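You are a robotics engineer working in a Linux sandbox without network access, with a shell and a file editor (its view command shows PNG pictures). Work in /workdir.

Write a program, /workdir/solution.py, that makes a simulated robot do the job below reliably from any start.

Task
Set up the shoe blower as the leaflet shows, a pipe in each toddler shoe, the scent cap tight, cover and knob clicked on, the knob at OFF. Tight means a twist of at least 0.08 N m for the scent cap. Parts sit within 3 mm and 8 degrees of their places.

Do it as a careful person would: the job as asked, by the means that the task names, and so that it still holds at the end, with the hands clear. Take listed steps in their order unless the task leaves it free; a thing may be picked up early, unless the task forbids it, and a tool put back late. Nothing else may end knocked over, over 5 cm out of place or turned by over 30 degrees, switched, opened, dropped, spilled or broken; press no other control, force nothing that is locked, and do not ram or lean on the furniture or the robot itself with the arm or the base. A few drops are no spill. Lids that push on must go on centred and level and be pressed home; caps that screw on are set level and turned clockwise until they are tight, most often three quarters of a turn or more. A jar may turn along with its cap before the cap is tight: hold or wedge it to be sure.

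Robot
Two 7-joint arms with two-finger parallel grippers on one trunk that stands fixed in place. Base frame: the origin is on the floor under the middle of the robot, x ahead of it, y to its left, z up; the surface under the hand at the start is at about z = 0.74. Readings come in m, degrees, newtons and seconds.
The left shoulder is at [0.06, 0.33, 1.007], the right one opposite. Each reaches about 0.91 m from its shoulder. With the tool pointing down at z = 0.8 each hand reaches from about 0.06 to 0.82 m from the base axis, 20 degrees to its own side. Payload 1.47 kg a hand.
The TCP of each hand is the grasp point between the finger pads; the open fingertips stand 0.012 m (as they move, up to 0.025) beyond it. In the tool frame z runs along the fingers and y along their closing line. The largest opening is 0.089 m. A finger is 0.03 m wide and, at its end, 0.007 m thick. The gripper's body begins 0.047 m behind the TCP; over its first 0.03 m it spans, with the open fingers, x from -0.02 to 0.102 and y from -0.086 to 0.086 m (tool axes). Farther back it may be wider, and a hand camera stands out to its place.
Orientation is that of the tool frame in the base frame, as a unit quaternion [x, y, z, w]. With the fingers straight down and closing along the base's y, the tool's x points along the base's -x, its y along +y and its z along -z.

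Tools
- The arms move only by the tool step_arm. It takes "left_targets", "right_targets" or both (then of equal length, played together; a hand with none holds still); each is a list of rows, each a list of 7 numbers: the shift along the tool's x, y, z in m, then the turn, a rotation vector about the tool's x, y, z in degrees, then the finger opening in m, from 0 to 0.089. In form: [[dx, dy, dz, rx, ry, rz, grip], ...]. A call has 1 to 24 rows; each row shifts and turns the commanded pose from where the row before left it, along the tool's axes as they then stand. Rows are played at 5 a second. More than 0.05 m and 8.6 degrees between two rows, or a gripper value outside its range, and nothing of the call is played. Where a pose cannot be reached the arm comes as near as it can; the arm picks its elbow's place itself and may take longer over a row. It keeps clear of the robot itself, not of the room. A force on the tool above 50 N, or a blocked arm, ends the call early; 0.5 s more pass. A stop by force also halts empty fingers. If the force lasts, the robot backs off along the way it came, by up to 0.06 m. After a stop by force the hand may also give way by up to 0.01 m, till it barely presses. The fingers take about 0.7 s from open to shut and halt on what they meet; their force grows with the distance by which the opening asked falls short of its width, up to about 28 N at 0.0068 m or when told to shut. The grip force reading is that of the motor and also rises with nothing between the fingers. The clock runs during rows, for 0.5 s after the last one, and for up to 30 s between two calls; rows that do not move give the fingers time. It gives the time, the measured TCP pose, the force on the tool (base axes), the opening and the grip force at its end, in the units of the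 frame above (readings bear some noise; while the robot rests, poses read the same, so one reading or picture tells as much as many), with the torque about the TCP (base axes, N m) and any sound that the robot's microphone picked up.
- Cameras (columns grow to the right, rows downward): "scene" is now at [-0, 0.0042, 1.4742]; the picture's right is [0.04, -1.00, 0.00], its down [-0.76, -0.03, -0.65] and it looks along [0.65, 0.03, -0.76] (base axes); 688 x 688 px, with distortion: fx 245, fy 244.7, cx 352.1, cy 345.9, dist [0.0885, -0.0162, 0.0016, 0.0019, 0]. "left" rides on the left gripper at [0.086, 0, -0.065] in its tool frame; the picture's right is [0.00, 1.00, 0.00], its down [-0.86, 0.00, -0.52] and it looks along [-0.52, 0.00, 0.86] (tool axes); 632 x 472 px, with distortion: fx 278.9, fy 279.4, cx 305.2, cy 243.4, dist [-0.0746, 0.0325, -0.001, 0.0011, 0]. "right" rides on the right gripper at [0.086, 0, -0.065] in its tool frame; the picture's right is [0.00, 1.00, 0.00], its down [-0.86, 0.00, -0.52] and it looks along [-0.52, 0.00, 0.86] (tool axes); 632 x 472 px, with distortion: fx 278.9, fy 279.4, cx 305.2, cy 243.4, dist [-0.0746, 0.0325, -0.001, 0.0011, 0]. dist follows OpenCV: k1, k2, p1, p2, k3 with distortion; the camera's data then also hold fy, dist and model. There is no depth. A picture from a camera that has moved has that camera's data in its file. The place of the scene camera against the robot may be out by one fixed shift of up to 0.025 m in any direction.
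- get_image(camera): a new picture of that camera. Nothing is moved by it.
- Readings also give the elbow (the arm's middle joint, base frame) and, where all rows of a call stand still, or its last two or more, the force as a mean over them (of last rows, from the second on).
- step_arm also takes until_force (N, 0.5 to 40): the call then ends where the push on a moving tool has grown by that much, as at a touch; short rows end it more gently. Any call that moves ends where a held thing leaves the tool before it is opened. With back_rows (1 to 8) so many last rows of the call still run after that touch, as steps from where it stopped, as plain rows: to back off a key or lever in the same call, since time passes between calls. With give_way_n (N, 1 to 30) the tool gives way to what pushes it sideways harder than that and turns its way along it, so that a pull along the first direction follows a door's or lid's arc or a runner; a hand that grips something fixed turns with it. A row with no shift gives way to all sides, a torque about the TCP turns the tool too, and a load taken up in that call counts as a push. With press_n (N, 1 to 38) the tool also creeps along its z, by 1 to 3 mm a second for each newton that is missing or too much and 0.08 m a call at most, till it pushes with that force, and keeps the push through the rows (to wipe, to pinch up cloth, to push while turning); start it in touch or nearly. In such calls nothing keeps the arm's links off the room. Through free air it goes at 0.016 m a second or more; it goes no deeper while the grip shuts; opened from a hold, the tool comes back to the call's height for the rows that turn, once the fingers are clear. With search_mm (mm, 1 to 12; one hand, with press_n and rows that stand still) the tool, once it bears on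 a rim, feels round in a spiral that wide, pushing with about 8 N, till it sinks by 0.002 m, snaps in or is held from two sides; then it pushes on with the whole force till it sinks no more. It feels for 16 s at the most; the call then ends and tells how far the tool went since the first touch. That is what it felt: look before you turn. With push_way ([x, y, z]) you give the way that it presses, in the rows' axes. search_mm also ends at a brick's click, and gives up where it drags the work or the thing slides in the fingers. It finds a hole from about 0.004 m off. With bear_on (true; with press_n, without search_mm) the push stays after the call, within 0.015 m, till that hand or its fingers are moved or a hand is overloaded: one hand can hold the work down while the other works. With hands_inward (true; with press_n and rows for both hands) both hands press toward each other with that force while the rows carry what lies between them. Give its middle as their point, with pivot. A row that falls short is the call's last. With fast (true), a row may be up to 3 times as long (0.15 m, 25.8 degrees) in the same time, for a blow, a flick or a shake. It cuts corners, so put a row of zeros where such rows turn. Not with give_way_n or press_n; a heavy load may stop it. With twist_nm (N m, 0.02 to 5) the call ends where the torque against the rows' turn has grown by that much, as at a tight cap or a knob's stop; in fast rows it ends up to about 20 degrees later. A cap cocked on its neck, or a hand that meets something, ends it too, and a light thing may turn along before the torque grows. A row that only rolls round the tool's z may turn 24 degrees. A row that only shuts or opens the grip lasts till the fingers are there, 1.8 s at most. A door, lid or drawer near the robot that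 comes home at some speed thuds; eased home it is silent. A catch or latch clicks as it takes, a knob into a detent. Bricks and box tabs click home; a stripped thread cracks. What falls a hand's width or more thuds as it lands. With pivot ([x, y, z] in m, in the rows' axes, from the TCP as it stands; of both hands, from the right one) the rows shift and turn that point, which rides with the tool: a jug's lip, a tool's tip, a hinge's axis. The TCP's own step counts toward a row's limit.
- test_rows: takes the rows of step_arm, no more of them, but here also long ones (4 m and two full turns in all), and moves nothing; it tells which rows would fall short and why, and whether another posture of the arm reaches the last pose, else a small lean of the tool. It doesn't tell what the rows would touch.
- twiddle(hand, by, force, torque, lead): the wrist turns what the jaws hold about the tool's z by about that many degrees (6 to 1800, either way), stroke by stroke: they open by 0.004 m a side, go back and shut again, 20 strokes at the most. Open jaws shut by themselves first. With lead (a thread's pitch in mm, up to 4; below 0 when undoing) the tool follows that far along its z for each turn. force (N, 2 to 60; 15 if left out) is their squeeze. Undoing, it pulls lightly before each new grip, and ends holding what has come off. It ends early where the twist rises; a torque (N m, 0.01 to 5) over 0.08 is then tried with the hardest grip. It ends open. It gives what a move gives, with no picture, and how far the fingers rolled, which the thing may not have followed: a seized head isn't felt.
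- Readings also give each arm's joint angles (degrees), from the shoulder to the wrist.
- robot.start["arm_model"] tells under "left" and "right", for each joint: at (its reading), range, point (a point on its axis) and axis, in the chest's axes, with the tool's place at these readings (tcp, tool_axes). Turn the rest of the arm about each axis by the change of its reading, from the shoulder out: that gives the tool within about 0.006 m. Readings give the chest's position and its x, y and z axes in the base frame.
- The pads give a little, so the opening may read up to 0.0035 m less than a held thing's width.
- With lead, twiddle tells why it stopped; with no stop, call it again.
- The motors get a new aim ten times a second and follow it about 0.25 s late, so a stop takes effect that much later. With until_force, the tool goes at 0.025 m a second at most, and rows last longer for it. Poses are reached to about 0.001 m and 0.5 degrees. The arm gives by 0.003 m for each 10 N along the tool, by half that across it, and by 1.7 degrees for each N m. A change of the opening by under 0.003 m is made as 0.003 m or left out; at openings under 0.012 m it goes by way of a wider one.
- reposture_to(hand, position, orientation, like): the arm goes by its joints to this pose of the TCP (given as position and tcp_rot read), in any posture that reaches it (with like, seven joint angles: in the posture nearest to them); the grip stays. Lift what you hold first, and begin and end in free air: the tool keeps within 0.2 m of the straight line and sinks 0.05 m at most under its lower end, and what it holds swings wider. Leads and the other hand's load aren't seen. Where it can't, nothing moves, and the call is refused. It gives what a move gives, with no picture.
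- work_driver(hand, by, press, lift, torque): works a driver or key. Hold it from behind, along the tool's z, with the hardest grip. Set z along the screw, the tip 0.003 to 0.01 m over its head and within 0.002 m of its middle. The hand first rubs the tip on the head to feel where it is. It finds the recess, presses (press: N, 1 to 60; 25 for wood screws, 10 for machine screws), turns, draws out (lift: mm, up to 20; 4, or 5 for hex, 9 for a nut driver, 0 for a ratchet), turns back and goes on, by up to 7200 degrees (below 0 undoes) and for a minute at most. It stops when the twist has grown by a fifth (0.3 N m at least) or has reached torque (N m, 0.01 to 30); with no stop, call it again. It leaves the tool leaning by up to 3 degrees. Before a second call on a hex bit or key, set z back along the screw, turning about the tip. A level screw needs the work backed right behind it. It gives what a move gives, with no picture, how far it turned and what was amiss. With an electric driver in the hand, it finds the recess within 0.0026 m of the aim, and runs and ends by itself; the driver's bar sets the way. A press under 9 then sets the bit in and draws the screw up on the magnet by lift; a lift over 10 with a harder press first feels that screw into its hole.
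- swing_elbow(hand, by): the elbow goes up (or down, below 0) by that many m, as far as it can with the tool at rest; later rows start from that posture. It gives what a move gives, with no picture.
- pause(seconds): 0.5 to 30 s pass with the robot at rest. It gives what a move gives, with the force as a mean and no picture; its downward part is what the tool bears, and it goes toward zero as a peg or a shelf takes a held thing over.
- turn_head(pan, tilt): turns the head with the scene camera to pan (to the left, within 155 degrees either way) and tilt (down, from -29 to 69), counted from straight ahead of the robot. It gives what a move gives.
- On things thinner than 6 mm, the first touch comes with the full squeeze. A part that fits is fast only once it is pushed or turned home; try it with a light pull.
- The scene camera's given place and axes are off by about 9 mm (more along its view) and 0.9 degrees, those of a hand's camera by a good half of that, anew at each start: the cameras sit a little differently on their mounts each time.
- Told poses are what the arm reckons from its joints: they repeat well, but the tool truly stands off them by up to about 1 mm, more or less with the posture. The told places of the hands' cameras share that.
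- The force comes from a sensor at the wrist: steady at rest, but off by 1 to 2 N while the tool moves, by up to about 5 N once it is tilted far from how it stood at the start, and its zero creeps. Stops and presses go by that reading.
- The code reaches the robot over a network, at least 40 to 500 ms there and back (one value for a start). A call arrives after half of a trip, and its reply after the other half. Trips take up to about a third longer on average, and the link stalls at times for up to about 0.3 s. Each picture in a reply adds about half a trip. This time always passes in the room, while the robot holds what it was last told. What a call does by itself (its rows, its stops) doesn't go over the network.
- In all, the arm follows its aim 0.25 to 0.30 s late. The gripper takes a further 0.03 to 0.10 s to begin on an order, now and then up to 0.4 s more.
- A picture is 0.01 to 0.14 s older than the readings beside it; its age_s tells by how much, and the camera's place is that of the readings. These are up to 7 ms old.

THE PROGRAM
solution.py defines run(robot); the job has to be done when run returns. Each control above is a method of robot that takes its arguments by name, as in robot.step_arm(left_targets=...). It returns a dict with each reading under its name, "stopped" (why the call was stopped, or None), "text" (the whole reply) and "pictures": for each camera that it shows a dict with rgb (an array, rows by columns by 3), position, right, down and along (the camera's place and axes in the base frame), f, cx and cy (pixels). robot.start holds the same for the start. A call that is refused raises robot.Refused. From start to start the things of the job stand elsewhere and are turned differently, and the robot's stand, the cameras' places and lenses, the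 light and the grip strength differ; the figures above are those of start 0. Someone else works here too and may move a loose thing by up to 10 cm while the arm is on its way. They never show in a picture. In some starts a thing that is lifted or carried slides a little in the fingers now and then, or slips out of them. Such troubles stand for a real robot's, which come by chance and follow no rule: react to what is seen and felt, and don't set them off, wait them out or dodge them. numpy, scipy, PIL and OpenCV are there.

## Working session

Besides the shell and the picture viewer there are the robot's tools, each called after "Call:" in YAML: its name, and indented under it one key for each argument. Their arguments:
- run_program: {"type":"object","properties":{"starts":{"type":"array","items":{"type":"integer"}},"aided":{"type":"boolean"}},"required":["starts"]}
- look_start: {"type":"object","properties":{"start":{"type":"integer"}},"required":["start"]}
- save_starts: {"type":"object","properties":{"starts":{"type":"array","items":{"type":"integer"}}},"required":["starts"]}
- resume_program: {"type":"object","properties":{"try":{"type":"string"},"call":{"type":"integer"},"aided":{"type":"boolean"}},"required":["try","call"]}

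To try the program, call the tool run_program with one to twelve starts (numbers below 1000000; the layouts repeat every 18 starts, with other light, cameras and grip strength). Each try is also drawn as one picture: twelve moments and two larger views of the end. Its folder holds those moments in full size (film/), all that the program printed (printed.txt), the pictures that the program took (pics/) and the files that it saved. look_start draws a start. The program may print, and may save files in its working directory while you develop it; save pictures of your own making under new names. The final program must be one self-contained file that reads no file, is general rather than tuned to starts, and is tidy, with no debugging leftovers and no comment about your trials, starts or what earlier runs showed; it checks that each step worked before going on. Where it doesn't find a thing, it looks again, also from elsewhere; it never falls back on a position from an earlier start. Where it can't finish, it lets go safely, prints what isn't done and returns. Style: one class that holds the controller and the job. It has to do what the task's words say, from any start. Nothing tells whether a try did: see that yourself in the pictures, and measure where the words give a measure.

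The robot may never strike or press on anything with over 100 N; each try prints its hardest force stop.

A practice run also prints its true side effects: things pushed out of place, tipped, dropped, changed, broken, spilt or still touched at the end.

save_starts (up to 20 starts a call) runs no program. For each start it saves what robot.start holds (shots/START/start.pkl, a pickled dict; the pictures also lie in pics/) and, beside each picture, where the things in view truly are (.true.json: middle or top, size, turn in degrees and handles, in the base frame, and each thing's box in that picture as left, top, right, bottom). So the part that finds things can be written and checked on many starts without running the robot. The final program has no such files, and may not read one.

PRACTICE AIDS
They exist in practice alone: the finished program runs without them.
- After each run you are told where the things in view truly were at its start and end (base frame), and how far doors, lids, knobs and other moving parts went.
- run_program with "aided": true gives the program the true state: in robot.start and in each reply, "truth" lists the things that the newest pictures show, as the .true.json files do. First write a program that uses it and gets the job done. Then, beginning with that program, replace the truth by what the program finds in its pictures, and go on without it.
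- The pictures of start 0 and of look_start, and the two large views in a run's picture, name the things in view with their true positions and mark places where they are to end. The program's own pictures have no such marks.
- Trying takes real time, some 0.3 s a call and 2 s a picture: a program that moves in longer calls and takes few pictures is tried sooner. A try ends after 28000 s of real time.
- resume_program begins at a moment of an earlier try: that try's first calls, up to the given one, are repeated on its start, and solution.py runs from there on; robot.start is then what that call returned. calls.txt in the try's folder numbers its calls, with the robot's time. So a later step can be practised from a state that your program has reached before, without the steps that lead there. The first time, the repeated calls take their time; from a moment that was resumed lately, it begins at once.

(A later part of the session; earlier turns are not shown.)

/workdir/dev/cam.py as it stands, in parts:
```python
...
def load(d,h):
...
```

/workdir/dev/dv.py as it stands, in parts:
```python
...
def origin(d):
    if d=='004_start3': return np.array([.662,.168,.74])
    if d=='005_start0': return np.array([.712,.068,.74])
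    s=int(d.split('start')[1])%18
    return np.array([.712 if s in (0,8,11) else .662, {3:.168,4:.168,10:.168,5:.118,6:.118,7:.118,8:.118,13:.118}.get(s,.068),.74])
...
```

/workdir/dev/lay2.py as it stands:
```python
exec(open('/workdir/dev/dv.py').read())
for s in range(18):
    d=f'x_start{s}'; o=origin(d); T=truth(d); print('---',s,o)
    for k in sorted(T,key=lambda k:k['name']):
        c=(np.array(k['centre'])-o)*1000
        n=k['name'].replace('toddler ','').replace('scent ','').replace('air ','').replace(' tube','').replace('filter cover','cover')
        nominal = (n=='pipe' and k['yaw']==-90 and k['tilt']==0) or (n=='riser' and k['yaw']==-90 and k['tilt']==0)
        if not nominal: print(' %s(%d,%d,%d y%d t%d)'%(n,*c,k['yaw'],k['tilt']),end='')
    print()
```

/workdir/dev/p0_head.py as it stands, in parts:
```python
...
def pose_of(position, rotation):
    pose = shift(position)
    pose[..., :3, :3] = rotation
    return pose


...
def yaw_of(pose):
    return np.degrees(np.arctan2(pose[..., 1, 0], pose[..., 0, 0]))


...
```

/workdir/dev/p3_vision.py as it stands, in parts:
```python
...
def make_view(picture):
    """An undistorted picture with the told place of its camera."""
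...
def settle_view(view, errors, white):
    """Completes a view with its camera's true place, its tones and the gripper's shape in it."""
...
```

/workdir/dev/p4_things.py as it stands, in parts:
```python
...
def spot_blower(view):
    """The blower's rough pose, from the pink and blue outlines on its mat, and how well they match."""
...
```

```bash
cd /workdir && cat dev/x.py dev/e8.py dev/e9.py dev/e10.py dev/g8.py dev/g12.py; cat dev/lg.sh dev/mont.py; python3 dev/lay2.py
```

```text
import os, sys, pickle, time
np.set_printoptions(precision=4, suppress=True, linewidth=170)
CAM = np.array([0.086, 0, -0.0645]); ALONG = np.array([-0.5165, 0, 0.8563])
class X:
    def __init__(s, robot):
        s.r = robot; s.last = robot.start; s.n = 0
        s.grip = {h: min(0.089, s.last[h + '_gripper_width'] + 0.0001) for h in HANDS}
    def pose(s, h):
        return pose_of(s.last[h + '_position'], Rotation.from_quat(s.last[h + '_tcp_rot']).as_matrix())
    def rep(s, h, T, what):
        d = (s.pose(h)[:3, 3] - T[:3, 3]) * 1000
        extra = {k: v for k, v in s.last.items() if not (k.startswith(('left_', 'right_', 'chest', 'head')) or k in ('text', 'pictures', 'truth', 'time_s') or 'allow a turn' in k or 'so far' in k) and v}
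        print(what, h, 't%.1f' % s.last['time_s'], T[:3, 3].round(4), 'err', d.round(1), round(gap(s.pose(h), T)[1], 1), 'F', s.last[h + '_wrist_force'], 'w', s.last[h + '_gripper_width'], 'j', np.round(s.last[h + '_joint angles']).astype(int), extra or '')
    def rows(s, h, T, step=0.045, turn=8.0):
        T0 = s.pose(h); d, a = gap(T0, T); n = max(1, int(np.ceil(max(d / step, a / turn)))); out = []
        for i in range(n):
            D = inverse(blend(T0, T, i / n)) @ blend(T0, T, (i + 1) / n)
            out.append([*map(float, D[:3, 3]), *map(float, Rotation.from_matrix(D[:3, :3]).as_rotvec(degrees=True)), float(s.grip[h])])
        return out
    def go(s, h, T, g=None, step=0.045, turn=8.0, **kw):
        if g is not None: s.grip[h] = g
        rows = s.rows(h, T, step, turn)
        while rows:
            s.last = s.r.step_arm(**{h + '_targets': rows[:24]}, **kw); rows = rows[24:]
            if s.last['stopped']: break
        s.rep(h, T, 'go'); return s.last
    def still(s, h, n=1, g=None, **kw):
        if g is not None: s.grip[h] = g
        T = s.pose(h)
        s.last = s.r.step_arm(**{h + '_targets': [[0, 0, 0, 0, 0, 0, s.grip[h]]] * n}, **kw); s.rep(h, T, 'still'); return s.last
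    def jump(s, h, T):
        q, c = postures(h, T, 2.0); i = np.argmin(c)
        if not np.isfinite(c[i]): print('UNREACHABLE', h, T[:3, 3]); return False
        t = time.time()
        try: s.last = s.r.reposture_to(hand=h, position=[float(v) for v in T[:3, 3]], orientation=[float(v) for v in Rotation.from_matrix(T[:3, :3]).as_quat()], like=[float(v) for v in q[i]])
        except s.r.Refused as e: print('REFUSED', e, q[i].round()); return False
        s.rep(h, T, 'jump %.1fs %s' % (time.time() - t, q[i].round().astype(int))); return True
    def shot(s, cam, name=None):
        s.last = s.r.pause(seconds=0.5)
        r = s.r.get_image(camera=cam)
        pic = dict(r['pictures'][cam]); pic['truth'] = r.get('truth')
        for k in ('left_position', 'left_tcp_rot', 'right_position', 'right_tcp_rot', 'left_gripper_width', 'right_gripper_width'): pic[k] = s.last[k]
        if name is None: name = f'{cam[0].upper()}{s.n:02d}'; s.n += 1
        pickle.dump(pic, open(f'{name}.pkl', 'wb')); cv2.imwrite(f'{name}.png', pic['rgb'][:, :, ::-1]); print('  shot', name)
        return pic
    def look(s, h, target, dist, yaw=0, elev=59):
        T = hand_at([0, 0, 0], yaw, 59 - elev); T[:3, 3] = np.array(target) - T[:3, :3] @ (dist * ALONG + CAM)
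        if s.jump(h, T): return s.shot(h)
    def t(s, name, near=None):
        T = [k for k in s.truth if name in k['name']]
        if near is not None: T.sort(key=lambda k: np.linalg.norm(np.array(k['centre'][:2]) - near[:2]))
        return T[0]
    def up(s, h, dz, **kw):
        return s.go(h, shift(0, 0, dz) @ s.pose(h), **kw)
    def pick(s, h, T, w, rise=0.07, g=0.0):
        s.still(h, 1, g=w)
        s.jump(h, shift(0, 0, rise + 0.03) @ T); s.go(h, shift(0, 0, 0.02) @ T); s.go(h, T, until_force=10)
        s.still(h, 1, g=g); s.still(h, 2); s.up(h, rise)
    def probe(s, h, T, n, dz=0.001, limit=25):
        """from commanded pose T step down, logging"""
        d = T[:3, :3].T @ np.array([0, 0, -dz])
        for i in range(n):
            s.last = s.r.step_arm(**{h + '_targets': [[*map(float, d), 0, 0, 0, s.grip[h]]]}); s.brief(h)
            if np.linalg.norm(s.last[h + '_wrist_force']) > limit: break
    def brief(s, h):
        extra = {k: v for k, v in s.last.items() if not (k.startswith(('left_', 'right_', 'chest', 'head')) or k in ('text', 'pictures', 'truth', 'time_s') or 'allow a turn' in k or 'so far' in k) and v}
        print('   ', s.last[h + '_position'], 'F', s.last[h + '_wrist_force'], 'M', s.last[h + '_torque'], 'w', s.last[h + '_gripper_width'], extra or '')
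    def press(s, h, n, rows=3, **kw):
        way = s.pose(h)[:3, :3].T @ -UP
        s.last = s.r.step_arm(**{h + '_targets': [[0, 0, 0, 0, 0, 0, s.grip[h]]] * rows}, press_n=n, push_way=[float(v) for v in way], **kw); print('press', n, kw, s.last['time_s']); s.brief(h)
    def tell(s, cam, *names):
        p = s.shot(cam)
        for k in p['truth'] or []:
            if any(n in k['name'] for n in names): print('   T', k['name'], k['centre'], k['yaw'], k['tilt'], k.get('foot_top_z'))
def tip(w): return (25.3 - 55 + np.sqrt(55 ** 2 - (w * 500 - 8.5) ** 2)) * MM
def hold_at(point, heading, pitch, w):
    """tool pose such that the middle of the finger tips' end is at point"""
    return hand_at(point, heading, pitch) @ shift(0, 0, -tip(w))
def run(robot):
    sys.stdout = open('log.txt', 'w', buffering=1)
    x = X(robot); x.truth = robot.start['truth']; h = 'right'
    f = x.t('air filter')['centre']; O = np.array([f[0] + 0.119, f[1] + 0.410, 0.74])
    x.jump('left', hand_at([0.40, 0.42, 1.02], -45))
    def ramp(h, ns=(3, 6, 10, 15, 20, 25, 30, 35)):
        for n in ns: x.press(h, n, 6, give_way_n=1)
    def leave(h, w):
        x.press(h, 1, 6, give_way_n=1); x.still(h, 2, g=w); x.up(h, 0.06)
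    if O[1] > 0.15:   # knob, riser, pipe
        k = O + [-0.119, -0.330, 0.008]
        x.pick(h, hold_at(k + [0, 0, 0.009], 12, 25, 0.031), 0.044, 0.09); x.shot(h)
        T = hold_at(O + [0.062, -0.140, 0.057 + 0.009], 12, 25, 0.031)
        x.jump(h, shift(0, 0, 0.04) @ T); x.go(h, shift(0, 0, 0.003) @ T); x.shot(h)
        ramp(h); x.shot(h); leave(h, 0.05); x.shot(h)
        c = np.array(x.t('riser', O + [-0.059, -0.273, 0])['centre'])
        x.pick(h, hold_at(c + [0, 0, 0.003], 10, 15, 0.030), 0.046, 0.10)
        T = hold_at(O + [0, -0.150, 0.065 + 0.028], 20, 15, 0.030)
        x.jump(h, shift(0, 0, 0.04) @ T); x.go(h, shift(0, 0, 0.003) @ T); x.shot(h)
        ramp(h); leave(h, 0.05); x.tell(h, 'riser')
        p = O + [0.082, -0.273, 0.0795]
        x.pick(h, hold_at(p + [-0.010, 0, -0.010], 0, 15, 0.020), 0.04, 0.08); x.tell(h, 'pipe')
        T = hold_at(O + [-0.016, -0.150, 0.095 + 0.047 - 0.010], 0, 15, 0.020)
        x.jump(h, shift(0, 0, 0.04) @ T); x.go(h, shift(0, 0, 0.004) @ T); x.tell(h, 'pipe')
        ramp(h); x.tell(h, 'pipe', 'riser'); leave(h, 0.05); x.tell(h, 'pipe', 'riser')
    elif O[1] < 0.1:   # cartridge, cap
        c = np.array(x.t('cartridge')['centre'])
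        x.pick(h, hold_at(c + [0, 0, 0.021 - 0.014], 20, 25, 0.024), 0.05, 0.09)
        T = hold_at(O + [0.062, -0.020, 0.071 + 0.028], 25, 25, 0.024)
        x.jump(h, shift(0, 0, 0.03) @ T); x.go(h, shift(0, 0, 0.002) @ T)
        ramp(h); leave(h, 0.05); x.tell(h, 'cartr')
        c = np.array(x.t('scent cap')['centre'])
        x.pick(h, hold_at(c + [0, 0, -0.004], 20, 25, 0.04), 0.07, 0.09)
        T = hold_at(O + [0.062, -0.020, 0.071 + 0.011], 25, 25, 0.04)
        x.jump(h, shift(0, 0, 0.05) @ T); x.go(h, shift(0, 0, 0.003) @ T)
        ramp(h, (3, 6, 10)); x.tell(h, 'cap'); x.press(h, 4, 6, give_way_n=1)
        for i in range(14):
            T = x.pose(h); down = T[:3, :3].T @ -UP; piv = apply(inverse(T), np.array([[O[0] + 0.062, O[1] - 0.020, 0.82]]))[0]
            x.last = robot.step_arm(right_targets=[[0, 0, 0, *map(float, down * 5), 0.0]] * 8, pivot=[*map(float, piv)], press_n=4, push_way=[*map(float, down)], twist_nm=0.35)
            print('turned', wrap(yaw_of(x.pose(h)) - yaw_of(T))); x.brief(h); st = x.last['stopped']
            if i % 3 == 0 or st: x.tell(h, 'cap')
            x.still(h, 2, g=0.055); x.up(h, 0.005)
            c = np.array([O[0] + 0.062, O[1] - 0.020, 0]); S = x.pose(h)
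            T = hold_at(c + [0, 0, T[2, 3] - 0.022], 25, 25, 0.04)
            x.go(h, blend(S, T, 0.5)); x.go(h, T); x.go(h, T); x.still(h, 2, g=0.0)
        x.still(h, 2, g=0.06); x.up(h, 0.06); x.tell(h, 'cap', 'cartr')
    else:   # filter, cover
        for name, dz, w, top in (('air filter', 0.008, 0.014, 0.071 + 0.0305), ('filter cover', 0.0, 0.028, 0.105)):
            c = np.array(x.t(name)['centre']); h = 'right'
            x.pick(h, hold_at(c + [0, 0, dz], 90, 0, w), w + 0.02, 0.10)
            c = np.array([0.55, 0.03, c[2] - 0.002]); T = hold_at(c + [0, 0, dz], 90, 0, w)
            x.jump(h, shift(0, 0, 0.06) @ T); x.go(h, shift(0, 0, 0.003) @ T); x.go(h, shift(0, 0, -0.003) @ T, until_force=2, step=0.002); x.still(h, 2, g=0.05); x.up(h, 0.07)
            x.jump(h, hand_at([0.45, -0.35, 1.0], 45)); h = 'left'
            x.pick(h, hold_at(c + [0, 0, dz], -90, 0, w), w + 0.02, 0.10); x.shot(h)
            T = shift(O + [0.062, 0.125, top]) @ hold_at([0, 0, 0], -90, 0, w)
            if not x.jump(h, shift(0, 0, 0.04) @ T): return
            x.go(h, shift(0, 0, 0.004) @ T); x.shot(h)
            ramp(h); x.tell(h, 'filter'); leave(h, w + 0.01); x.tell(h, 'filter')
            x.jump('left', hand_at([0.40, 0.42, 1.02], -45))
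def run(robot):
    sys.stdout = open('log.txt', 'w', buffering=1)
    x = X(robot); x.truth = robot.start['truth']; h = 'right'
    f = x.t('air filter')['centre']; O = np.array([f[0] + 0.119, f[1] + 0.410, 0.74])
    x.jump('left', hand_at([0.40, 0.42, 1.02], -45))
    def ramp(h, ns=(3, 6, 10, 15, 20, 25, 30, 35)):
        for n in ns: x.press(h, n, 6, give_way_n=1)
    def leave(h, w):
        x.press(h, 1, 6, give_way_n=1); x.still(h, 2, g=w); x.up(h, 0.06)
    def turn(by, n):
        for i in range(n):
            T = x.pose(h); down = T[:3, :3].T @ -UP; piv = apply(inverse(T), np.array([[O[0] + 0.062, O[1] - 0.140, 0.80]]))[0]
            x.last = robot.step_arm(right_targets=[[0, 0, 0, *map(float, down * by), 0.0]], pivot=[*map(float, piv)], twist_nm=0.3)
            print('yaw', round(wrap(yaw_of(x.pose(h)) - 180), 1)); x.brief(h)
    if O[1] > 0.1:   # knob
        k = O + [-0.119, -0.330, 0.008]
        first = O[1] > 0.15
        x.pick(h, hold_at(k + [0, 0, 0.009], 25 if first else 45, 20, 0.031), 0.044, 0.09); x.shot(h)
        T = hold_at(O + [0.062, -0.140, 0.057 + 0.009], 25 if first else 20, 20, 0.031)
        x.jump(h, shift(0, 0, 0.04) @ T); x.go(h, shift(0, 0, 0.003) @ T); x.shot(h)
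        ramp(h, (3, 6, 10, 15, 20, 25, 30)); x.shot(h); x.press(h, 2, 6, give_way_n=1)
        if first: turn(5, 10); x.tell(h, 'knob'); turn(-5, 5)
        else: turn(-5, 10); x.tell(h, 'knob'); turn(5, 6)
        x.still(h, 2, g=0.05); x.up(h, 0.06); x.tell(h, 'knob'); x.look(h, O + [0.062, -0.140, 0.05], 0.17, 20, 59)
    else:
        c = np.array(x.t('riser', O + [-0.059, -0.273, 0])['centre'])
        x.pick(h, hold_at(c + [0, 0, 0.003], 10, 15, 0.030), 0.046, 0.10)
        T = hold_at(O + [0, -0.150, 0.065 + 0.028], 20, 15, 0.030)
        x.jump(h, shift(0, 0, 0.04) @ T); x.go(h, shift(0.0025, 0.002, 0.003) @ T)
        x.press(h, 3, 6, give_way_n=1); x.press(h, 10, 6, search_mm=5); print(x.last['text'][:600]); x.press(h, 5, 6, give_way_n=1)
        leave(h, 0.05); x.tell(h, 'riser')
        x.jump(h, hand_at([0.45, -0.35, 1.0], 45)); h = 'left'
        s = x.t('blue', O + [-0.07, 0.35, 0]); S = shift(s['centre']) @ spin(2, s['yaw']) @ shift(0, 0, -0.03)
        g = hold_at([-0.020, 0, 0.016], 180, 0, 0.042)
        x.pick(h, S @ g, 0.07, 0.10); x.tell(h, 'blue')
        T = shift(O + [-0.123, -0.150, 0.006]) @ spin(2, 180) @ g
        x.jump(h, shift(0, 0, 0.05) @ T); x.go(h, shift(0, 0, 0.005) @ T); x.tell(h, 'blue'); x.go(h, shift(0, 0, -0.003) @ T, until_force=2, step=0.002); x.still(h, 2, g=0.07); x.up(h, 0.07); x.tell(h, 'blue')
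        x.jump('left', hand_at([0.40, 0.42, 1.02], -45)); h = 'right'
        p = O + [0.082, -0.273, 0.0795]
        x.pick(h, hold_at(p + [-0.020, 0, -0.010], 0, 15, 0.020), 0.04, 0.08); x.tell(h, 'pipe')
        T = hold_at(O + [-0.026, -0.150, 0.095 + 0.047 - 0.010], 0, 15, 0.020)
        x.jump(h, shift(0, 0, 0.04) @ T); x.go(h, shift(0, 0, 0.004) @ T); x.tell(h, 'pipe')
        ramp(h, (3, 6)); x.tell(h, 'pipe', 'riser'); leave(h, 0.05); x.tell(h, 'pipe', 'riser', 'blue')
        x.look(h, O + [-0.05, -0.150, 0.07], 0.2, 90, 30)
        robot.pause(seconds=20); x.tell(h, 'pipe', 'riser', 'blue')
def run(robot):
    sys.stdout = open('log.txt', 'w', buffering=1)
    x = X(robot); x.truth = robot.start['truth']; h = 'left'
    f = x.t('air filter')['centre']; O = np.array([f[0] + 0.119, f[1] + 0.410, 0.74]); far = O[0] > 0.7
    x.jump('right', hand_at([0.45, -0.35, 1.0], 45))
    def tips(w): return (apply(x.pose(h), np.array([[0, 0, tip(w)]]))[0] - O) * 1000
    if not far:
        x.still(h, 2, g=0.0)
        for z in (0.125, 0.14, 0.18):
            T = hold_at(O + [0.1075 + 0.58 * (z - 0.11) - 0.022, 0.125, z], 0, 45, 0)
            x.jump(h, shift(-0.01, 0, 0.01) @ T); x.go(h, T); x.go(h, shift(0.03, 0, 0) @ T, step=0.0015, until_force=3); print('TIPS', tips(0)); x.go(h, shift(-0.01, 0, 0) @ T)
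        x.go(h, shift(-0.08, 0, 0) @ T)
    for heading, pitch, roll in ((-90, 0, 0), (-90, 35, 0), (90, -35, 0)) if not far else ((90, -35, 0), (90, -35, 4), (90, -20, 4), (-90, 20, 4)):
        for w in (0.030, 0.040):
            x.still(h, 2, g=w)
            T = shift(O + [0.062, 0.125, 0.095]) @ spin(1, -roll) @ hold_at([0, 0, 0], heading, pitch, w)
            if not x.jump(h, shift(-0.02, 0, 0.04) @ T): continue
            x.go(h, T); x.go(h, T); x.go(h, shift(0, 0, -0.034) @ T, step=0.0015, until_force=3); print('TIPS', heading, pitch, roll, w, tips(w)); x.go(h, shift(-0.02, 0, 0.04) @ T)
exec(open('/workdir/dev/dv.py').read())
NAME={k.name:n for n,(k,T) in MESH.items()}
def detect(d,kinds):
    V=views(d,'L')+views(d,'R'); o=origin(d); known=[Record(kind=BLOWER,pose=shift(o))]; T=truth(d); txt=''; t=time.time()
    for kind in kinds:
        lo,hi=((-.3,.2,0),(.26,.56,.07)) if 'shoe' in kind.name else ((-.46,-.6,0),(.22,-.16,.07))
        W=[v for v in V if v.side==('left' if 'shoe' in kind.name else 'right')]
        F=seek(kind,W,o+lo,o+hi,known,kind.count); known+=F; txt+='|%s'%kind.name[:3]+'!'*(kind.count-len(F))
        for f in F:
            p=f.pose; txt+=' %d'%(f.score*100)
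            if kind is KNOB: txt+=':t%d y%d'%(tilt_of(p),yaw_of(p)); continue
            c=apply(p,inverse(MESH[NAME[kind.name]][1])[None,:3,3])[0]
            k=min([k for k in T if k['name']==NAME[kind.name]],key=lambda k:np.linalg.norm(c-k['centre']))
            e=1000*np.linalg.norm(c-k['centre']); a=min(abs(tilt_of(p)-k['tilt']),abs(180-tilt_of(p)-k['tilt']) if kind.name in ('riser','cartridge','filter') else 999)
            if e>2.6 or a>3: txt+=':%.1f/%.0f'%(e,a)
    print(d[9:],'%ds'%(time.time()-t),txt,flush=True); return known[1:]
R={}; part=int(sys.argv[1]); kinds=[k for k in KINDS if len(sys.argv)<3 or k.name[:3] in sys.argv[2:]]
for d in SETS[part::2]: R[d]=[(k.kind.name,k.pose) for k in detect(d,kinds)]
pickle.dump(R,open(f'/workdir/dev/found{part}.pkl','wb'))
exec(open('/workdir/dev/dv.py').read())
rng=np.random.default_rng(1)
for d in SETS[int(sys.argv[1])::2]:
  for h,order in (('L',(0,1,2,3)),('R',(3,0,1,2))):
    V=views(d,h); V=[V[i] for i in order]; old=V[0].mount; o=origin(d); t=time.time()
    mount=np.zeros(10); white=(200,197,180); settle_view(V[0],mount,white); m,pose=spot_blower(V[0]); txt=d[9:]+h
    for n in range(1,5):
        for v in V[:n]: settle_view(v,mount,white)
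        mount,pose=calibrate(V[:n],mount,pose,(12,8,5.5,4,2.5,1.5)); white=deck_colour(V[:n],pose)
    for v in V: settle_view(v,mount,white)
    mount,pose=calibrate(V,mount,pose,(2.5,1.5,1,1))
    for v in V: settle_view(v,mount,white)
    print(txt,'->',(pose[:3,3]-o)*1000,'%.2f'%yaw_of(pose),(mount[:3]*1000).round(),(mount[6:8]*100).round(1),mount[8:].round(1),'%.2f %ds'%(agreement(BLOWER.mesh,pose,V,[]),time.time()-t),flush=True)
#!/bin/bash
# compact log of the newest run of a start
d=$(ls -d /workdir/runs/*_start$1 | tail -1)
grep -v '^still\|^jump\|^press' $d/log.txt | sed -e "s/'stopped': .stopped in row [0-9]* (\(right\|left\) hand): /STOP /" -e 's/ j \[[^]]*\]//' -e 's/  */ /g' | cut -c1-${2:-170} | grep -v '^go.*err \[ *-\?0\.[0-9]* *-\?0\.[0-9]* *-\?0\.[0-9]* *\]' | grep -v 'T .* -90.0 0 \[0.748'
import sys
from PIL import Image, ImageDraw
def mont(files, out='/workdir/v/a.png', cols=3, rot=True, scale=1.0):
    ims=[Image.open(f).convert('RGB') for f in files]
    ims=[(im.rotate(180) if rot else im) for im in ims]
    ims=[im.resize((int(im.width*scale),int(im.height*scale)),Image.LANCZOS) for im in ims]
    w=max(i.width for i in ims); h=max(i.height for i in ims)
    W=Image.new('RGB',(w*min(cols,len(ims)),h*((len(ims)+cols-1)//cols)))
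    for i,im in enumerate(ims):
        ImageDraw.Draw(im).text((3,3),files[i].split('/')[-1],fill=(255,255,0))
        W.paste(im,((i%cols)*w,(i//cols)*h))
    W.save(out)
if __name__=='__main__':
    a=sys.argv[1:]; kw={}
    while '=' in a[0]:
        k,v=a.pop(0).split('='); kw[k]=v if k=='out' else eval(v)
    mont(a,**kw)
--- 0 [0.71 0.07 0.74]
 filter(-119,-410,30 y-90 t0) pipe(10,-519,16 y90 t88) blue shoe(-77,350,38 y-85 t0) blue shoe(115,351,38 y-79 t0) cover(-181,-410,22 y-90 t0) red shoe(-165,331,38 y-78 t0) red shoe(12,355,38 y-84 t0) cap(-223,-241,19 y-176 t13) cartridge(-122,-273,29 y-90 t0)
--- 1 [0.66 0.07 0.74]
 filter(-119,-410,30 y-90 t0) blue shoe(-68,344,38 y-94 t0) blue shoe(153,399,38 y59 t0) cover(-226,-409,20 y58 t9) red shoe(-199,335,38 y27 t0) red shoe(34,401,38 y89 t0) riser(-64,-402,33 y-160 t0) riser(-80,-451,33 y172 t0) cap(-218,-299,22 y-153 t23) cartridge(-155,-393,29 y-98 t0)
--- 2 [0.66 0.07 0.74]
 filter(-119,-410,30 y-90 t0) pipe(4,-532,13 y-85 t91) blue shoe(-77,341,38 y-93 t0) blue shoe(134,347,38 y88 t0) cover(-344,-427,14 y34 t0) red shoe(-217,339,38 y2 t6) red shoe(2,350,38 y89 t0) riser(-81,-252,33 y-171 t0) cap(-202,-338,23 y180 t0) cartridge(-140,-244,29 y-122 t0)
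--- 3 [0.66 0.17 0.74]
 filter(-119,-410,30 y-90 t0) blue shoe(-67,357,38 y-87 t0) blue shoe(160,418,37 y-55 t11) cover(-239,-400,14 y92 t90) red shoe(-205,345,38 y-36 t7) red shoe(24,359,38 y-86 t0) cap(-224,-309,20 y125 t17) cartridge(-141,-223,16 y5 t80)
--- 4 [0.66 0.17 0.74]
 filter(-119,-410,30 y-90 t0) blue shoe(-69,341,38 y-94 t0) blue shoe(112,428,38 y98 t0) cover(-263,-395,14 y3 t0) red shoe(-159,335,38 y-87 t0) red shoe(21,332,38 y-93 t0) cap(-179,-289,23 y162 t0) cartridge(-122,-273,29 y-90 t0)
--- 5 [0.66 0.12 0.74]
 filter(-119,-410,30 y-90 t0) blue shoe(-99,340,38 y-87 t0) blue shoe(79,359,38 y-79 t0) cover(-377,-346,14 y-150 t0) red shoe(-188,323,38 y-80 t0) red shoe(-25,426,38 y100 t0) cap(-223,-320,20 y-51 t17) cartridge(-122,-273,29 y-90 t0)
--- 6 [0.66 0.12 0.74]
 filter(-151,-424,30 y97 t0) blue shoe(-93,350,38 y-89 t0) blue shoe(100,419,38 y95 t0) cover(-267,-394,14 y84 t0) red shoe(-217,353,38 y122 t0) red shoe(-3,348,38 y-88 t0) cap(-182,-308,23 y90 t0) cartridge(-105,-277,29 y-152 t0)
--- 7 [0.66 0.12 0.74]
 filter(-119,-410,30 y-90 t0) pipe(106,-252,31 y94 t13) pipe(99,-445,31 y107 t15) blue shoe(-77,342,38 y-93 t0) blue shoe(128,304,38 y-129 t0) cover(-182,-410,22 y-90 t0) red shoe(-198,310,38 y-85 t0) red shoe(10,377,38 y-93 t0) riser(-69,-273,33 y127 t0) riser(-78,-436,33 y-166 t0) cap(-221,-314,21 y-58 t20) cartridge(-152,-222,15 y-128 t78)
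--- 8 [0.71 0.12 0.74]
 filter(-119,-410,30 y-90 t0) blue shoe(-67,333,38 y-91 t0) blue shoe(140,385,38 y46 t0) cover(-181,-410,22 y-90 t0) red shoe(-157,322,38 y-84 t0) red shoe(22,327,38 y-90 t0) cap(-180,-255,23 y156 t0) cartridge(-122,-273,29 y-90 t0)
--- 9 [0.66 0.07 0.74]
 filter(-119,-410,30 y-90 t0) blue shoe(-77,341,38 y-93 t0) blue shoe(138,421,38 y89 t0) cover(-224,-429,21 y-43 t8) red shoe(-167,334,38 y-86 t0) red shoe(34,437,38 y-81 t6) cap(-222,-310,21 y-89 t19) cartridge(-139,-221,16 y178 t78)
--- 10 [0.66 0.17 0.74]
 filter(-119,-410,30 y-90 t0) blue shoe(-77,341,38 y-93 t0) blue shoe(143,416,38 y-158 t0) cover(-195,-429,22 y52 t0) red shoe(-167,333,38 y-86 t0) red shoe(13,333,38 y-92 t0) cap(-182,-308,23 y90 t0) cartridge(-105,-223,15 y-22 t78)
--- 11 [0.71 0.07 0.74]
 filter(-119,-410,30 y-90 t0) pipe(92,-462,27 y130 t22) blue shoe(-70,363,38 y-91 t0) blue shoe(108,368,38 y-83 t0) cover(-181,-410,22 y-90 t0) red shoe(-192,318,38 y134 t0) red shoe(19,358,38 y-90 t0) riser(-58,-398,33 y107 t0) cap(-228,-289,19 y122 t14) cartridge(-142,-246,29 y18 t0)
--- 12 [0.66 0.07 0.74]
 filter(-144,-441,30 y-90 t0) pipe(46,-273,49 y-89 t0) pipe(105,-311,29 y-73 t37) blue shoe(-72,349,38 y-91 t0) blue shoe(158,386,37 y169 t6) cover(-182,-410,22 y-90 t0) red shoe(-199,352,38 y-144 t0) red shoe(11,430,38 y95 t0) riser(-65,-254,33 y-167 t0) riser(-92,-391,33 y-158 t0) cap(-205,-282,23 y-143 t0) cartridge(-122,-273,29 y-90 t0)
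--- 13 [0.66 0.12 0.74]
 filter(-119,-410,30 y-90 t0) pipe(79,-234,30 y-59 t29) pipe(6,-472,17 y68 t84) blue shoe(-86,362,38 y-94 t0) blue shoe(138,366,38 y8 t0) cover(-302,-401,14 y-19 t0) red shoe(-215,337,38 y-106 t0) red shoe(3,352,38 y-93 t0) cap(-211,-298,23 y64 t0) cartridge(-145,-274,29 y-167 t0)
--- 14 [0.66 0.07 0.74]
 filter(-119,-410,30 y-90 t0) pipe(113,-473,13 y77 t91) blue shoe(-77,341,38 y-93 t0) blue shoe(136,354,38 y-3 t0) cover(-310,-418,14 y-140 t0) red shoe(-204,346,38 y10 t0) red shoe(13,334,38 y-92 t0) cap(-207,-272,23 y82 t0) cartridge(-148,-221,16 y128 t78)
--- 15 [0.66 0.07 0.74]
 filter(-99,-430,30 y-90 t0) pipe(84,-521,14 y37 t95) blue shoe(-77,341,38 y-93 t0) blue shoe(137,407,38 y-145 t0) cover(-222,-389,21 y115 t11) red shoe(-167,334,38 y-86 t0) red shoe(13,334,38 y-92 t0) riser(-153,-452,33 y76 t0) cap(-179,-290,23 y-156 t0) cartridge(-122,-273,29 y-90 t0)
--- 16 [0.66 0.07 0.74]
 filter(-119,-410,30 y-90 t0) blue shoe(-70,351,38 y-92 t0) blue shoe(136,349,38 y77 t0) cover(-182,-410,22 y-90 t0) red shoe(-160,340,38 y-85 t0) red shoe(20,344,38 y-91 t0) riser(-67,-394,33 y-30 t0) cap(-189,-279,23 y-73 t0) cartridge(-123,-254,29 y-67 t0)
--- 17 [0.66 0.07 0.74]
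 filter(-119,-410,30 y-90 t0) blue shoe(-80,352,38 y-95 t0) blue shoe(150,404,38 y132 t8) cover(-389,-370,14 y-102 t0) red shoe(-212,333,38 y-114 t0) red shoe(10,339,38 y-94 t0) cap(-220,-319,21 y82 t20) cartridge(-148,-252,29 y40 t0)
```

View /workdir/start0/pics/000_scene.png

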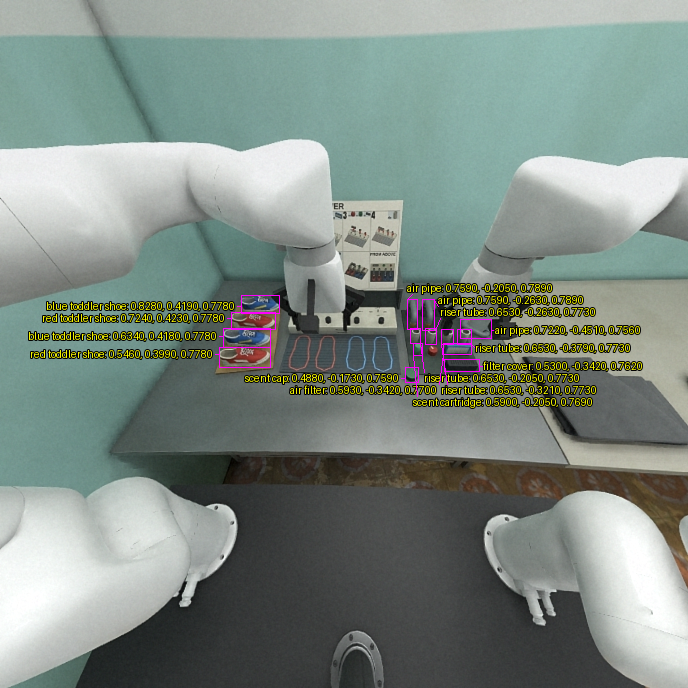

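```bash
cd /workdir && export OMP_NUM_THREADS=1 && (python3 dev/h1.py 3 > /tmp/h3.txt & python3 dev/h1.py 0 > /tmp/h0.txt; wait; cat /tmp/h3.txt /tmp/h0.txt); ls runs; grep -A1 '^turned' runs/011_start*/log.txt | grep -v '^--' | cut -d- -f3- | cut -c1-200 | tail -24
```

```text
== 3 [0.66 0.17 0.74]
   cartr |L 9.3 w23 l32>-95 h-88 q112 -> l50>180 h0 q80 |L 4.4 w23 l20>-165 h-165 q118 -> l20>-45 h-45 q89
   filte |L 4.9 w79 l18>1 h179 q53 -> l19>0 h-180 q99
   knob |L 5.2 w31 l20>-15 h160 q89 -> l19>-45 h135 q78
   cap |L 3.2 w40 l12>-30 h-138 q107 -> l10>-59 h-60 q73
   cover |R 9.3 w29 l45>92 h-88 q143 -> l45>119 h120 q130 |L 4.4 w27 l69>-150 h29 q92 -> l20>-80 h-91 q77
   riser |L 3.1 w30 l10>-62 h115 q76 -> l10>-120 h60 q85
   riser |L 3.2 w30 l10>-41 h139 q61 -> l10>-120 h60 q84
   riser |R 3.3 w30 l19>62 h62 q120 -> l20>75 h75 q63
   riser |R 3.1 w30 l9>67 h67 q115 -> l10>90 h90 q66
   red s |L 3.1 w44 l0>-77 h-85 q73 -> l0>180 h-180 q121
   blue  |L 3.1 w44 l0>-31 h93 q102 -> l0>0 h0 q98
   red s |L 3.1 w44 l7>4 h-35 q143 -> l0>180 h-180 q118
   blue  |L 14.1 w44 l20>2 h-60 q40 -> l30>149 h83 q91 |L 3.1 w44 l0>-90 h-90 q126 -> l0>0 h0 q110
   pipe |L 4.0 w21 l32>-22 h-171 q72 -> l33>-24 h-171 q131
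   pipe |R 3.7 w21 l33>61 h172 q95 -> l33>61 h172 q69
   pipe |R 3.3 w21 l21>43 h176 q94 -> l21>44 h176 q81
   pipe |R 3.1 w21 l15>90 h-179 q72 -> l14>90 h-180 q79
  19s
== 0 [0.71 0.07 0.74]
   cartr |L 4.6 w23 l18>-70 h108 q64 -> l19>-45 h135 q59
   filte |R 7.1 w13 l2>166 h-89 q110 -> l0>180 h-180 q121 |L 4.1 w79 l10>-90 h-90 q128 -> l10>0 h0 q60
   knob |R 5.4 w31 l21>52 h-126 q126 -> l19>30 h-150 q66
   cap |L 3.3 w40 l16>-112 h24 q85 -> l19>-29 h150 q63
   cover |L 7.9 w27 l39>-88 h88 q57 -> l40>-85 h87 q53
   riser |L 3.6 w30 l30>-63 h115 q62 -> l30>-90 h90 q76
   riser |R 3.6 w30 l30>100 h-79 q80 -> l30>59 h-120 q63
   riser |R 3.3 w30 l19>56 h-124 q110 -> l19>75 h-105 q64
   riser |R 3.1 w30 l9>68 h-113 q101 -> l10>75 h-105 q67
   red s |L 3.1 w44 l0>30 h-78 q123 -> l0>180 h-180 q106
   blue  |L 3.1 w44 l0>-3 h-85 q100 -> l0>180 h-180 q62
   red s |L 3.1 w44 l0>-80 h-84 q69 -> l0>180 h-180 q98
   blue  |L 5.0 w44 l14>9 h-78 q49 -> l14>-90 h-180 q93
   pipe |R 4.3 w21 l46>68 h169 q71 -> l46>69 h169 q65
   pipe |R 3.4 w21 l20>42 h176 q79 -> l21>44 h176 q62
   pipe |R 3.3 w21 l22>46 h176 q78 -> l21>44 h176 q85
   pipe |R 11.0 w21 l34>-32 h138 q95 -> l54>-45 h-45 q102 |R 3.2 w21 l14>44 h-135 q88 -> l14>0 h-180 q89
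  25s
002_start1
003_start0
004_start3
005_start0
006_start1
006_start11
006_start2
006_start7
007_start18
007_start21
007_start23
007_start26
007_start27
007_start30
007_start31
007_start32
007_start33
007_start35
008_start16
009_start16
010_start16
011_start16
011_start4
011_start7
012_start16
012_start4
012_start5
013_start0
013_start4

4.9, -0.3, 3.8] M [0.02, 0.1, -0.02] w 0.0396 

0.6, 2.4, 4.7] M [0.01, 0.12, 0.06] w 0.0396 

1.0, -0.1, 4.3] M [0.04, 0.13, 0.04] w 0.0396 

3.2, -1.4, 4.7] M [0.02, 0.16, -0.01] w 0.0396 

1.6, 0.4, 3.5] M [0.06, 0.08, 0.0] w 0.0396 

3.4, -1.4, 5.1] M [0.02, 0.15, 0.01] w 0.0396 

3.1, 0.6, 4.3] M [-0.01, 0.11, 0.02] w 0.0396 

2.3, 0.8, 5.2] M [-0.21, 0.15, 0.06] w 0.0396 

4.2, -2.8, 4.5] M [0.1, 0.11, 0.04] w 0.0396 

4.9, -1.0, 4.5] M [0.03, 0.14, 0.03] w 0.0396 

1.5, 0.2, 3.7] M [-0.03, 0.13, 0.13] w 0.0396 

0.07] w 0.0396 {'stopped': 'stopped in row 6 (right hand): the torque grew by the amount asked; the commanded pose is now the measured one', 'stopped in row 6 (right hand)': 'the torque grew by the am
```

```bash
cd /workdir && export OMP_NUM_THREADS=1 && cat > dev/i1.py <<'EOF'
exec(open('/workdir/dev/dv.py').read())
for s in range(18):
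    st=pickle.load(open(f'/workdir/shots/{s}/start.pkl','rb')); o=origin('start%d'%s); txt='%2d'%s
    for cam in ('scene','left','right'):
        v=make_view(st['pictures'][cam]); h=cam if cam!='scene' else 'left'
        v.tool=pose_of(st[h+'_position'],Rotation.from_quat(st[h+'_tcp_rot']).as_matrix()); v.opening=st[h+'_gripper_width']
        settle_view(v,np.zeros(10),(200,197,180)); m,p=spot_blower(v)
        txt+=' | %s %.2f %s %d'%(cam[0],m,((p[:3,3]-o)*1000)[:2].round(),yaw_of(p))
    print(txt,st['left_position'],st['right_position'],st['head pan, tilt'])
print(st.keys()); print(st['pictures']['left'].keys())
EOF
python3 dev/i1.py
```

```text
 0 | s 0.65 [0. 6.] 0 | l 0.83 [0. 0.] 0 | r 0.78 [ 0. -6.] 0 [0.3834, 0.0793, 1.0933] [0.401, -0.2319, 1.0654] [2.3, 49.4]
 1 | s 0.69 [29.  0.] 0 | l 0.84 [-1. -3.] 0 | r 0.75 [  8. -15.] 0 [0.3801, 0.0934, 1.0609] [0.3963, -0.2402, 1.0759] [4.0, 48.8]
 2 | s 0.73 [26.  9.] 0 | l 0.73 [-7. -6.] 0 | r 0.74 [ 5. -6.] 0 [0.4549, 0.0853, 1.0478] [0.4011, -0.2306, 1.0469] [-0.1, 55.2]
 3 | s 0.77 [23.  5.] 0 | l 0.80 [-1.  5.] 0 | r 0.73 [ 2. -1.] 0 [0.4218, 0.1909, 1.0792] [0.4328, -0.1646, 1.0387] [14.5, 54.0]
 4 | s 0.79 [14.  5.] 0 | l 0.67 [-1. -4.] 0 | r 0.72 [5. 5.] 0 [0.4758, 0.2427, 1.008] [0.41, -0.2147, 1.0411] [10.2, 54.1]
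 5 | s 0.78 [ 5. 16.] 0 | l 0.80 [-1. -2.] 0 | r 0.81 [-4. 10.] 0 [0.443, 0.1362, 1.0412] [0.3901, -0.2509, 1.1016] [7.4, 56.6]
 6 | s 0.51 [35. -2.] 0 | l 0.78 [-4.  1.] 0 | r 0.65 [  2. -11.] 0 [0.3735, 0.1179, 1.081] [0.4251, -0.2829, 1.0734] [11.3, 51.6]
 7 | s 0.84 [  5. -11.] 0 | l 0.80 [ 5. -2.] 0 | r 0.58 [ -1. -20.] 0 [0.446, 0.1227, 1.0154] [0.412, -0.212, 1.0414] [8.3, 58.1]
 8 | s 0.61 [27. 25.] 0 | l 0.74 [ 0. -5.] 0 | r 0.61 [ -3. -11.] 0 [0.4306, 0.1702, 1.0701] [0.4278, -0.2437, 1.0307] [8.1, 47.9]
 9 | s 0.68 [14.  6.] 0 | l 0.83 [-4. -3.] 0 | r 0.76 [-1.  9.] 0 [0.3808, 0.0946, 1.0787] [0.3839, -0.2586, 1.0716] [1.0, 51.0]
10 | s 0.69 [20.  5.] 0 | l 0.76 [ 5. -7.] 0 | r 0.49 [ 5. 11.] 0 [0.434, 0.1598, 1.068] [0.419, -0.1972, 1.0257] [12.8, 52.5]
11 | s 0.78 [0. 3.] 0 | l 0.76 [ 3. -3.] 0 | r 0.72 [-12.  -6.] 0 [0.3868, 0.061, 1.0741] [0.4059, -0.2228, 1.0655] [4.6, 49.2]
12 | s 0.67 [14.  3.] 0 | l 0.70 [ 2. -3.] 0 | r 0.23 [ 2. 15.] 0 [0.4446, 0.129, 1.0609] [0.514, -0.3224, 1.0349] [5.6, 51.5]
13 | s 0.79 [2. 1.] 0 | l 0.81 [-1. -2.] 0 | r 0.78 [-1.  1.] 0 [0.4353, 0.1569, 1.0012] [0.3908, -0.2478, 1.0724] [6.8, 55.6]
14 | s 0.54 [35. 21.] 0 | l 0.78 [-7. -3.] 0 | r 0.65 [-1. 15.] 0 [0.4481, 0.1131, 1.0565] [0.371, -0.2762, 1.0902] [2.3, 53.2]
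15 | s 0.78 [11.  0.] 0 | l 0.83 [ 2. -6.] 0 | r 0.84 [-7.  9.] 0 [0.4498, 0.109, 0.9924] [0.3816, -0.2615, 1.101] [3.2, 49.7]
16 | s 0.64 [ 26. -12.] 0 | l 0.79 [  2. -12.] 0 | r 0.84 [ 5. -3.] 0 [0.3873, 0.0582, 1.0551] [0.3848, -0.2569, 1.064] [3.6, 49.3]
17 | s 0.75 [ 8. -6.] 0 | l 0.79 [2. 3.] 0 | r 0.50 [8. 0.] 0 [0.4437, 0.1321, 1.0248] [0.4849, -0.2949, 1.002] [4.8, 59.7]
dict_keys(['stopped', 'text', 'time_s', 'left_position', 'left_tcp_rot', 'left_wrist_force', 'left_torque', 'left_gripper_width', 'left_gripper_force', 'left_joint angles', 'left_elbow', 'right_position', 'right_tcp_rot', 'right_wrist_force', 'right_torque', 'right_gripper_width', 'right_gripper_force', 'right_joint angles', 'right_elbow', 'chest position', 'chest axes', 'head pan, tilt', 'pictures', 'arm_model'])
dict_keys(['position', 'right', 'down', 'along', 'f', 'cx', 'cy', 'fy', 'dist', 'model', 'age_s', 'rgb'])
```

```bash
cd /workdir && cat dev/e4.py; cat dev/h4.py | head -30; head -c 1500 runs/012_start16/calls.txt; grep -n "search" -A3 runs/012_start16/log.txt | cut -c1-900 | head -12; grep -n "snap" runs/011_start*/log.txt | cut -c1-300 | head
```

```text
def cam_at(x, y, h, heading, pitch=0):
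    T = hand_at([0, 0, 0], heading, pitch); T[:3, 3] = np.array([x, y, 0.74 + h]) - T[:3, :3] @ CAM; return T
def run(robot):
    sys.stdout = open('log.txt', 'w', buffering=1)
    x = X(robot)
    t = [k for k in robot.start['truth'] if k['name'] == 'riser tube' and k['yaw'] == -90]
    ox = t[0]['centre'][0] + 0.059
    f = [k for k in robot.start['truth'] if k['name'] == 'air pipe' and k['yaw'] == -90]
    oy = [y for y in (0.068, 0.118, 0.168) if all(min(abs(k['centre'][1] - (y - 0.273 - 0.058 * i)) for i in range(4)) < 0.002 for k in f)][0]
    print('origin', ox, oy)
    x.jump('left', hand_at([0.42, 0.36, 1.02], 35))
    for a in [(-0.33, -0.34, 0.32, -20), (-0.12, -0.17, 0.28, -85), (-0.06, -0.56, 0.29, 80), (-0.21, -0.16, 0.25, 55, 12)]:
        if x.jump('right', cam_at(ox + a[0], oy + a[1], *a[2:])): x.shot('right')
    x.jump('right', hand_at([0.42, -0.36, 1.02], 45))
    for a in [(-0.21, 0.02, 0.25, 0, 12), (-0.31, 0.22, 0.32, 35), (-0.06, 0.17, 0.29, 85), (-0.10, 0.44, 0.32, -65)]:
        if x.jump('left', cam_at(ox + a[0], oy + a[1], *a[2:])): x.shot('left')
    x.jump('left', hand_at([0.40, 0.42, 1.02], -45))
    x.shot('scene')
exec(open('/workdir/dev/dv.py').read())
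F={**pickle.load(open('/workdir/dev/found0.pkl','rb')),**pickle.load(open('/workdir/dev/found1.pkl','rb'))}
KN={k.name:k for k in KINDS}; ims=[]
def build(p):
    x0,x1,y0,y1,cx,r,h=p
    return joined(block((x0,y0,0),(x1,y1,8),ANY,6*MM),*[lathe([(r,8),(r,h),(11.5,h),(11.5,8)],[GREY,GREY,ANY],(cx,-273-58*i)) for i in range(4)]),shift(o)
for d in ('007_start31','006_start7','007_start30'):
    V=views(d,'R'); o=origin(d); S=screens_of([Record(kind=KN[n],pose=p) for n,p in F[d]]+[Record(kind=BLOWER,pose=shift(o))])
    p=shapefit(build,(-205,100,-470,-240,88,15,42),[(v,S) for v in V],blurs=(8,5,3,2,1.2,1),sd=10)
    m,T=build(p); ims+=[overlay(v,[(m,T)],size=560,gain=1.5,screens=S) for v in V[1:3]]
    print([ (p[:3,3]-o)*1000 for n,p in F[d] if n=='pipe'])
row(ims[:3],cols=3)
d='007_start32'; o=origin(d); print([(p[:3,:3],(p[:3,3]-o)*1000) for n,p in F[d] if n=='pipe' and tilt_of(p)>30])
1 6.2 s reposture_to
2 7.5 s step_arm
3 10.8 s reposture_to
4 12.1 s step_arm
5 13.5 s step_arm
6 14.5 s step_arm
7 15.5 s step_arm
8 16.8 s step_arm
9 18.4 s reposture_to
10 19.4 s step_arm
11 21.2 s step_arm
12 26.4 s step_arm
13 28.2 s step_arm
14 30.0 s step_arm
15 31.3 s step_arm
16 32.3 s step_arm
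17 33.4 s pause
18 33.5 s get_image
19 40.3 s reposture_to
20 41.3 s step_arm
21 46.6 s reposture_to
22 47.9 s step_arm
23 49.3 s step_arm
24 51.1 s step_arm
25 52.1 s step_arm
26 53.5 s step_arm
27 54.6 s pause
28 54.7 s get_image
29 56.9 s reposture_to
30 58.6 s step_arm
31 59.7 s pause
32 59.8 s get_image
33 61.7 s step_arm
34 63.9 s step_arm
35 65.1 s step_arm
36 66.2 s pause
37 66.3 s get_image
38 72.4 s reposture_to
39 73.5 s step_arm
40 80.0 s reposture_to
41 81.3 s step_arm
42 82.8 s step_arm
43 83.8 s step_arm
44 84.8 s step_arm
45 86.0 s step_arm
46 87.1 s pause
47 87.2 s get_image
48 88.5 s reposture_to
49 89.5 s step_arm
50 90.6 s pause
51 90.7 s get_image
52 92.7 s step_arm
53 94.5 s step_arm
54 95.6 s pause
55 95.7 s get_image
56 97.7 s step_arm
57 99.1 s step_arm
58 100.1 s step_arm
59 101.2 s pause
60 101.3 s get_image
61 106.7 s reposture_to
62 107.8 s pause
63 107.9 s get_image
64 128.6 s pause
65 129.7 s pause
66 129.8 s get_image
13:press 10 {'search_mm': 5} 26.4
14-    [0.6561, -0.0846, 0.8371] F [0.2, 0.0, 0.6] M [0.02, 0.02, 0.01] w 0.0292 {'stopped': 'stopped in row 6 (right hand): it sank and bears again, or is held from two sides; the commanded pose is now the measured one', 'the right tool went since the first touch': [-0.0023, -0.0027, -0.02], 'stopped in row 6 (right hand)': 'it sank and bears again, or is held from two sides; the commanded pose is now the measured one'}
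15-time_s: 26.4
16-left_position: [0.4, 0.4199, 1.0199]
runs/011_start4/log.txt:24:    [0.7122, 0.0244, 0.8161] F [1.7, 0.3, 22.8] M [-0.04, -0.23, 0.02] w 0.0316 {'heard': 'snap'}
runs/011_start7/log.txt:84:    [0.7238, 0.2438, 0.8432] F [-0.5, 0.2, 13.6] M [0.06, 0.26, 0.0] w 0.028 {'heard': 'snap'}
```

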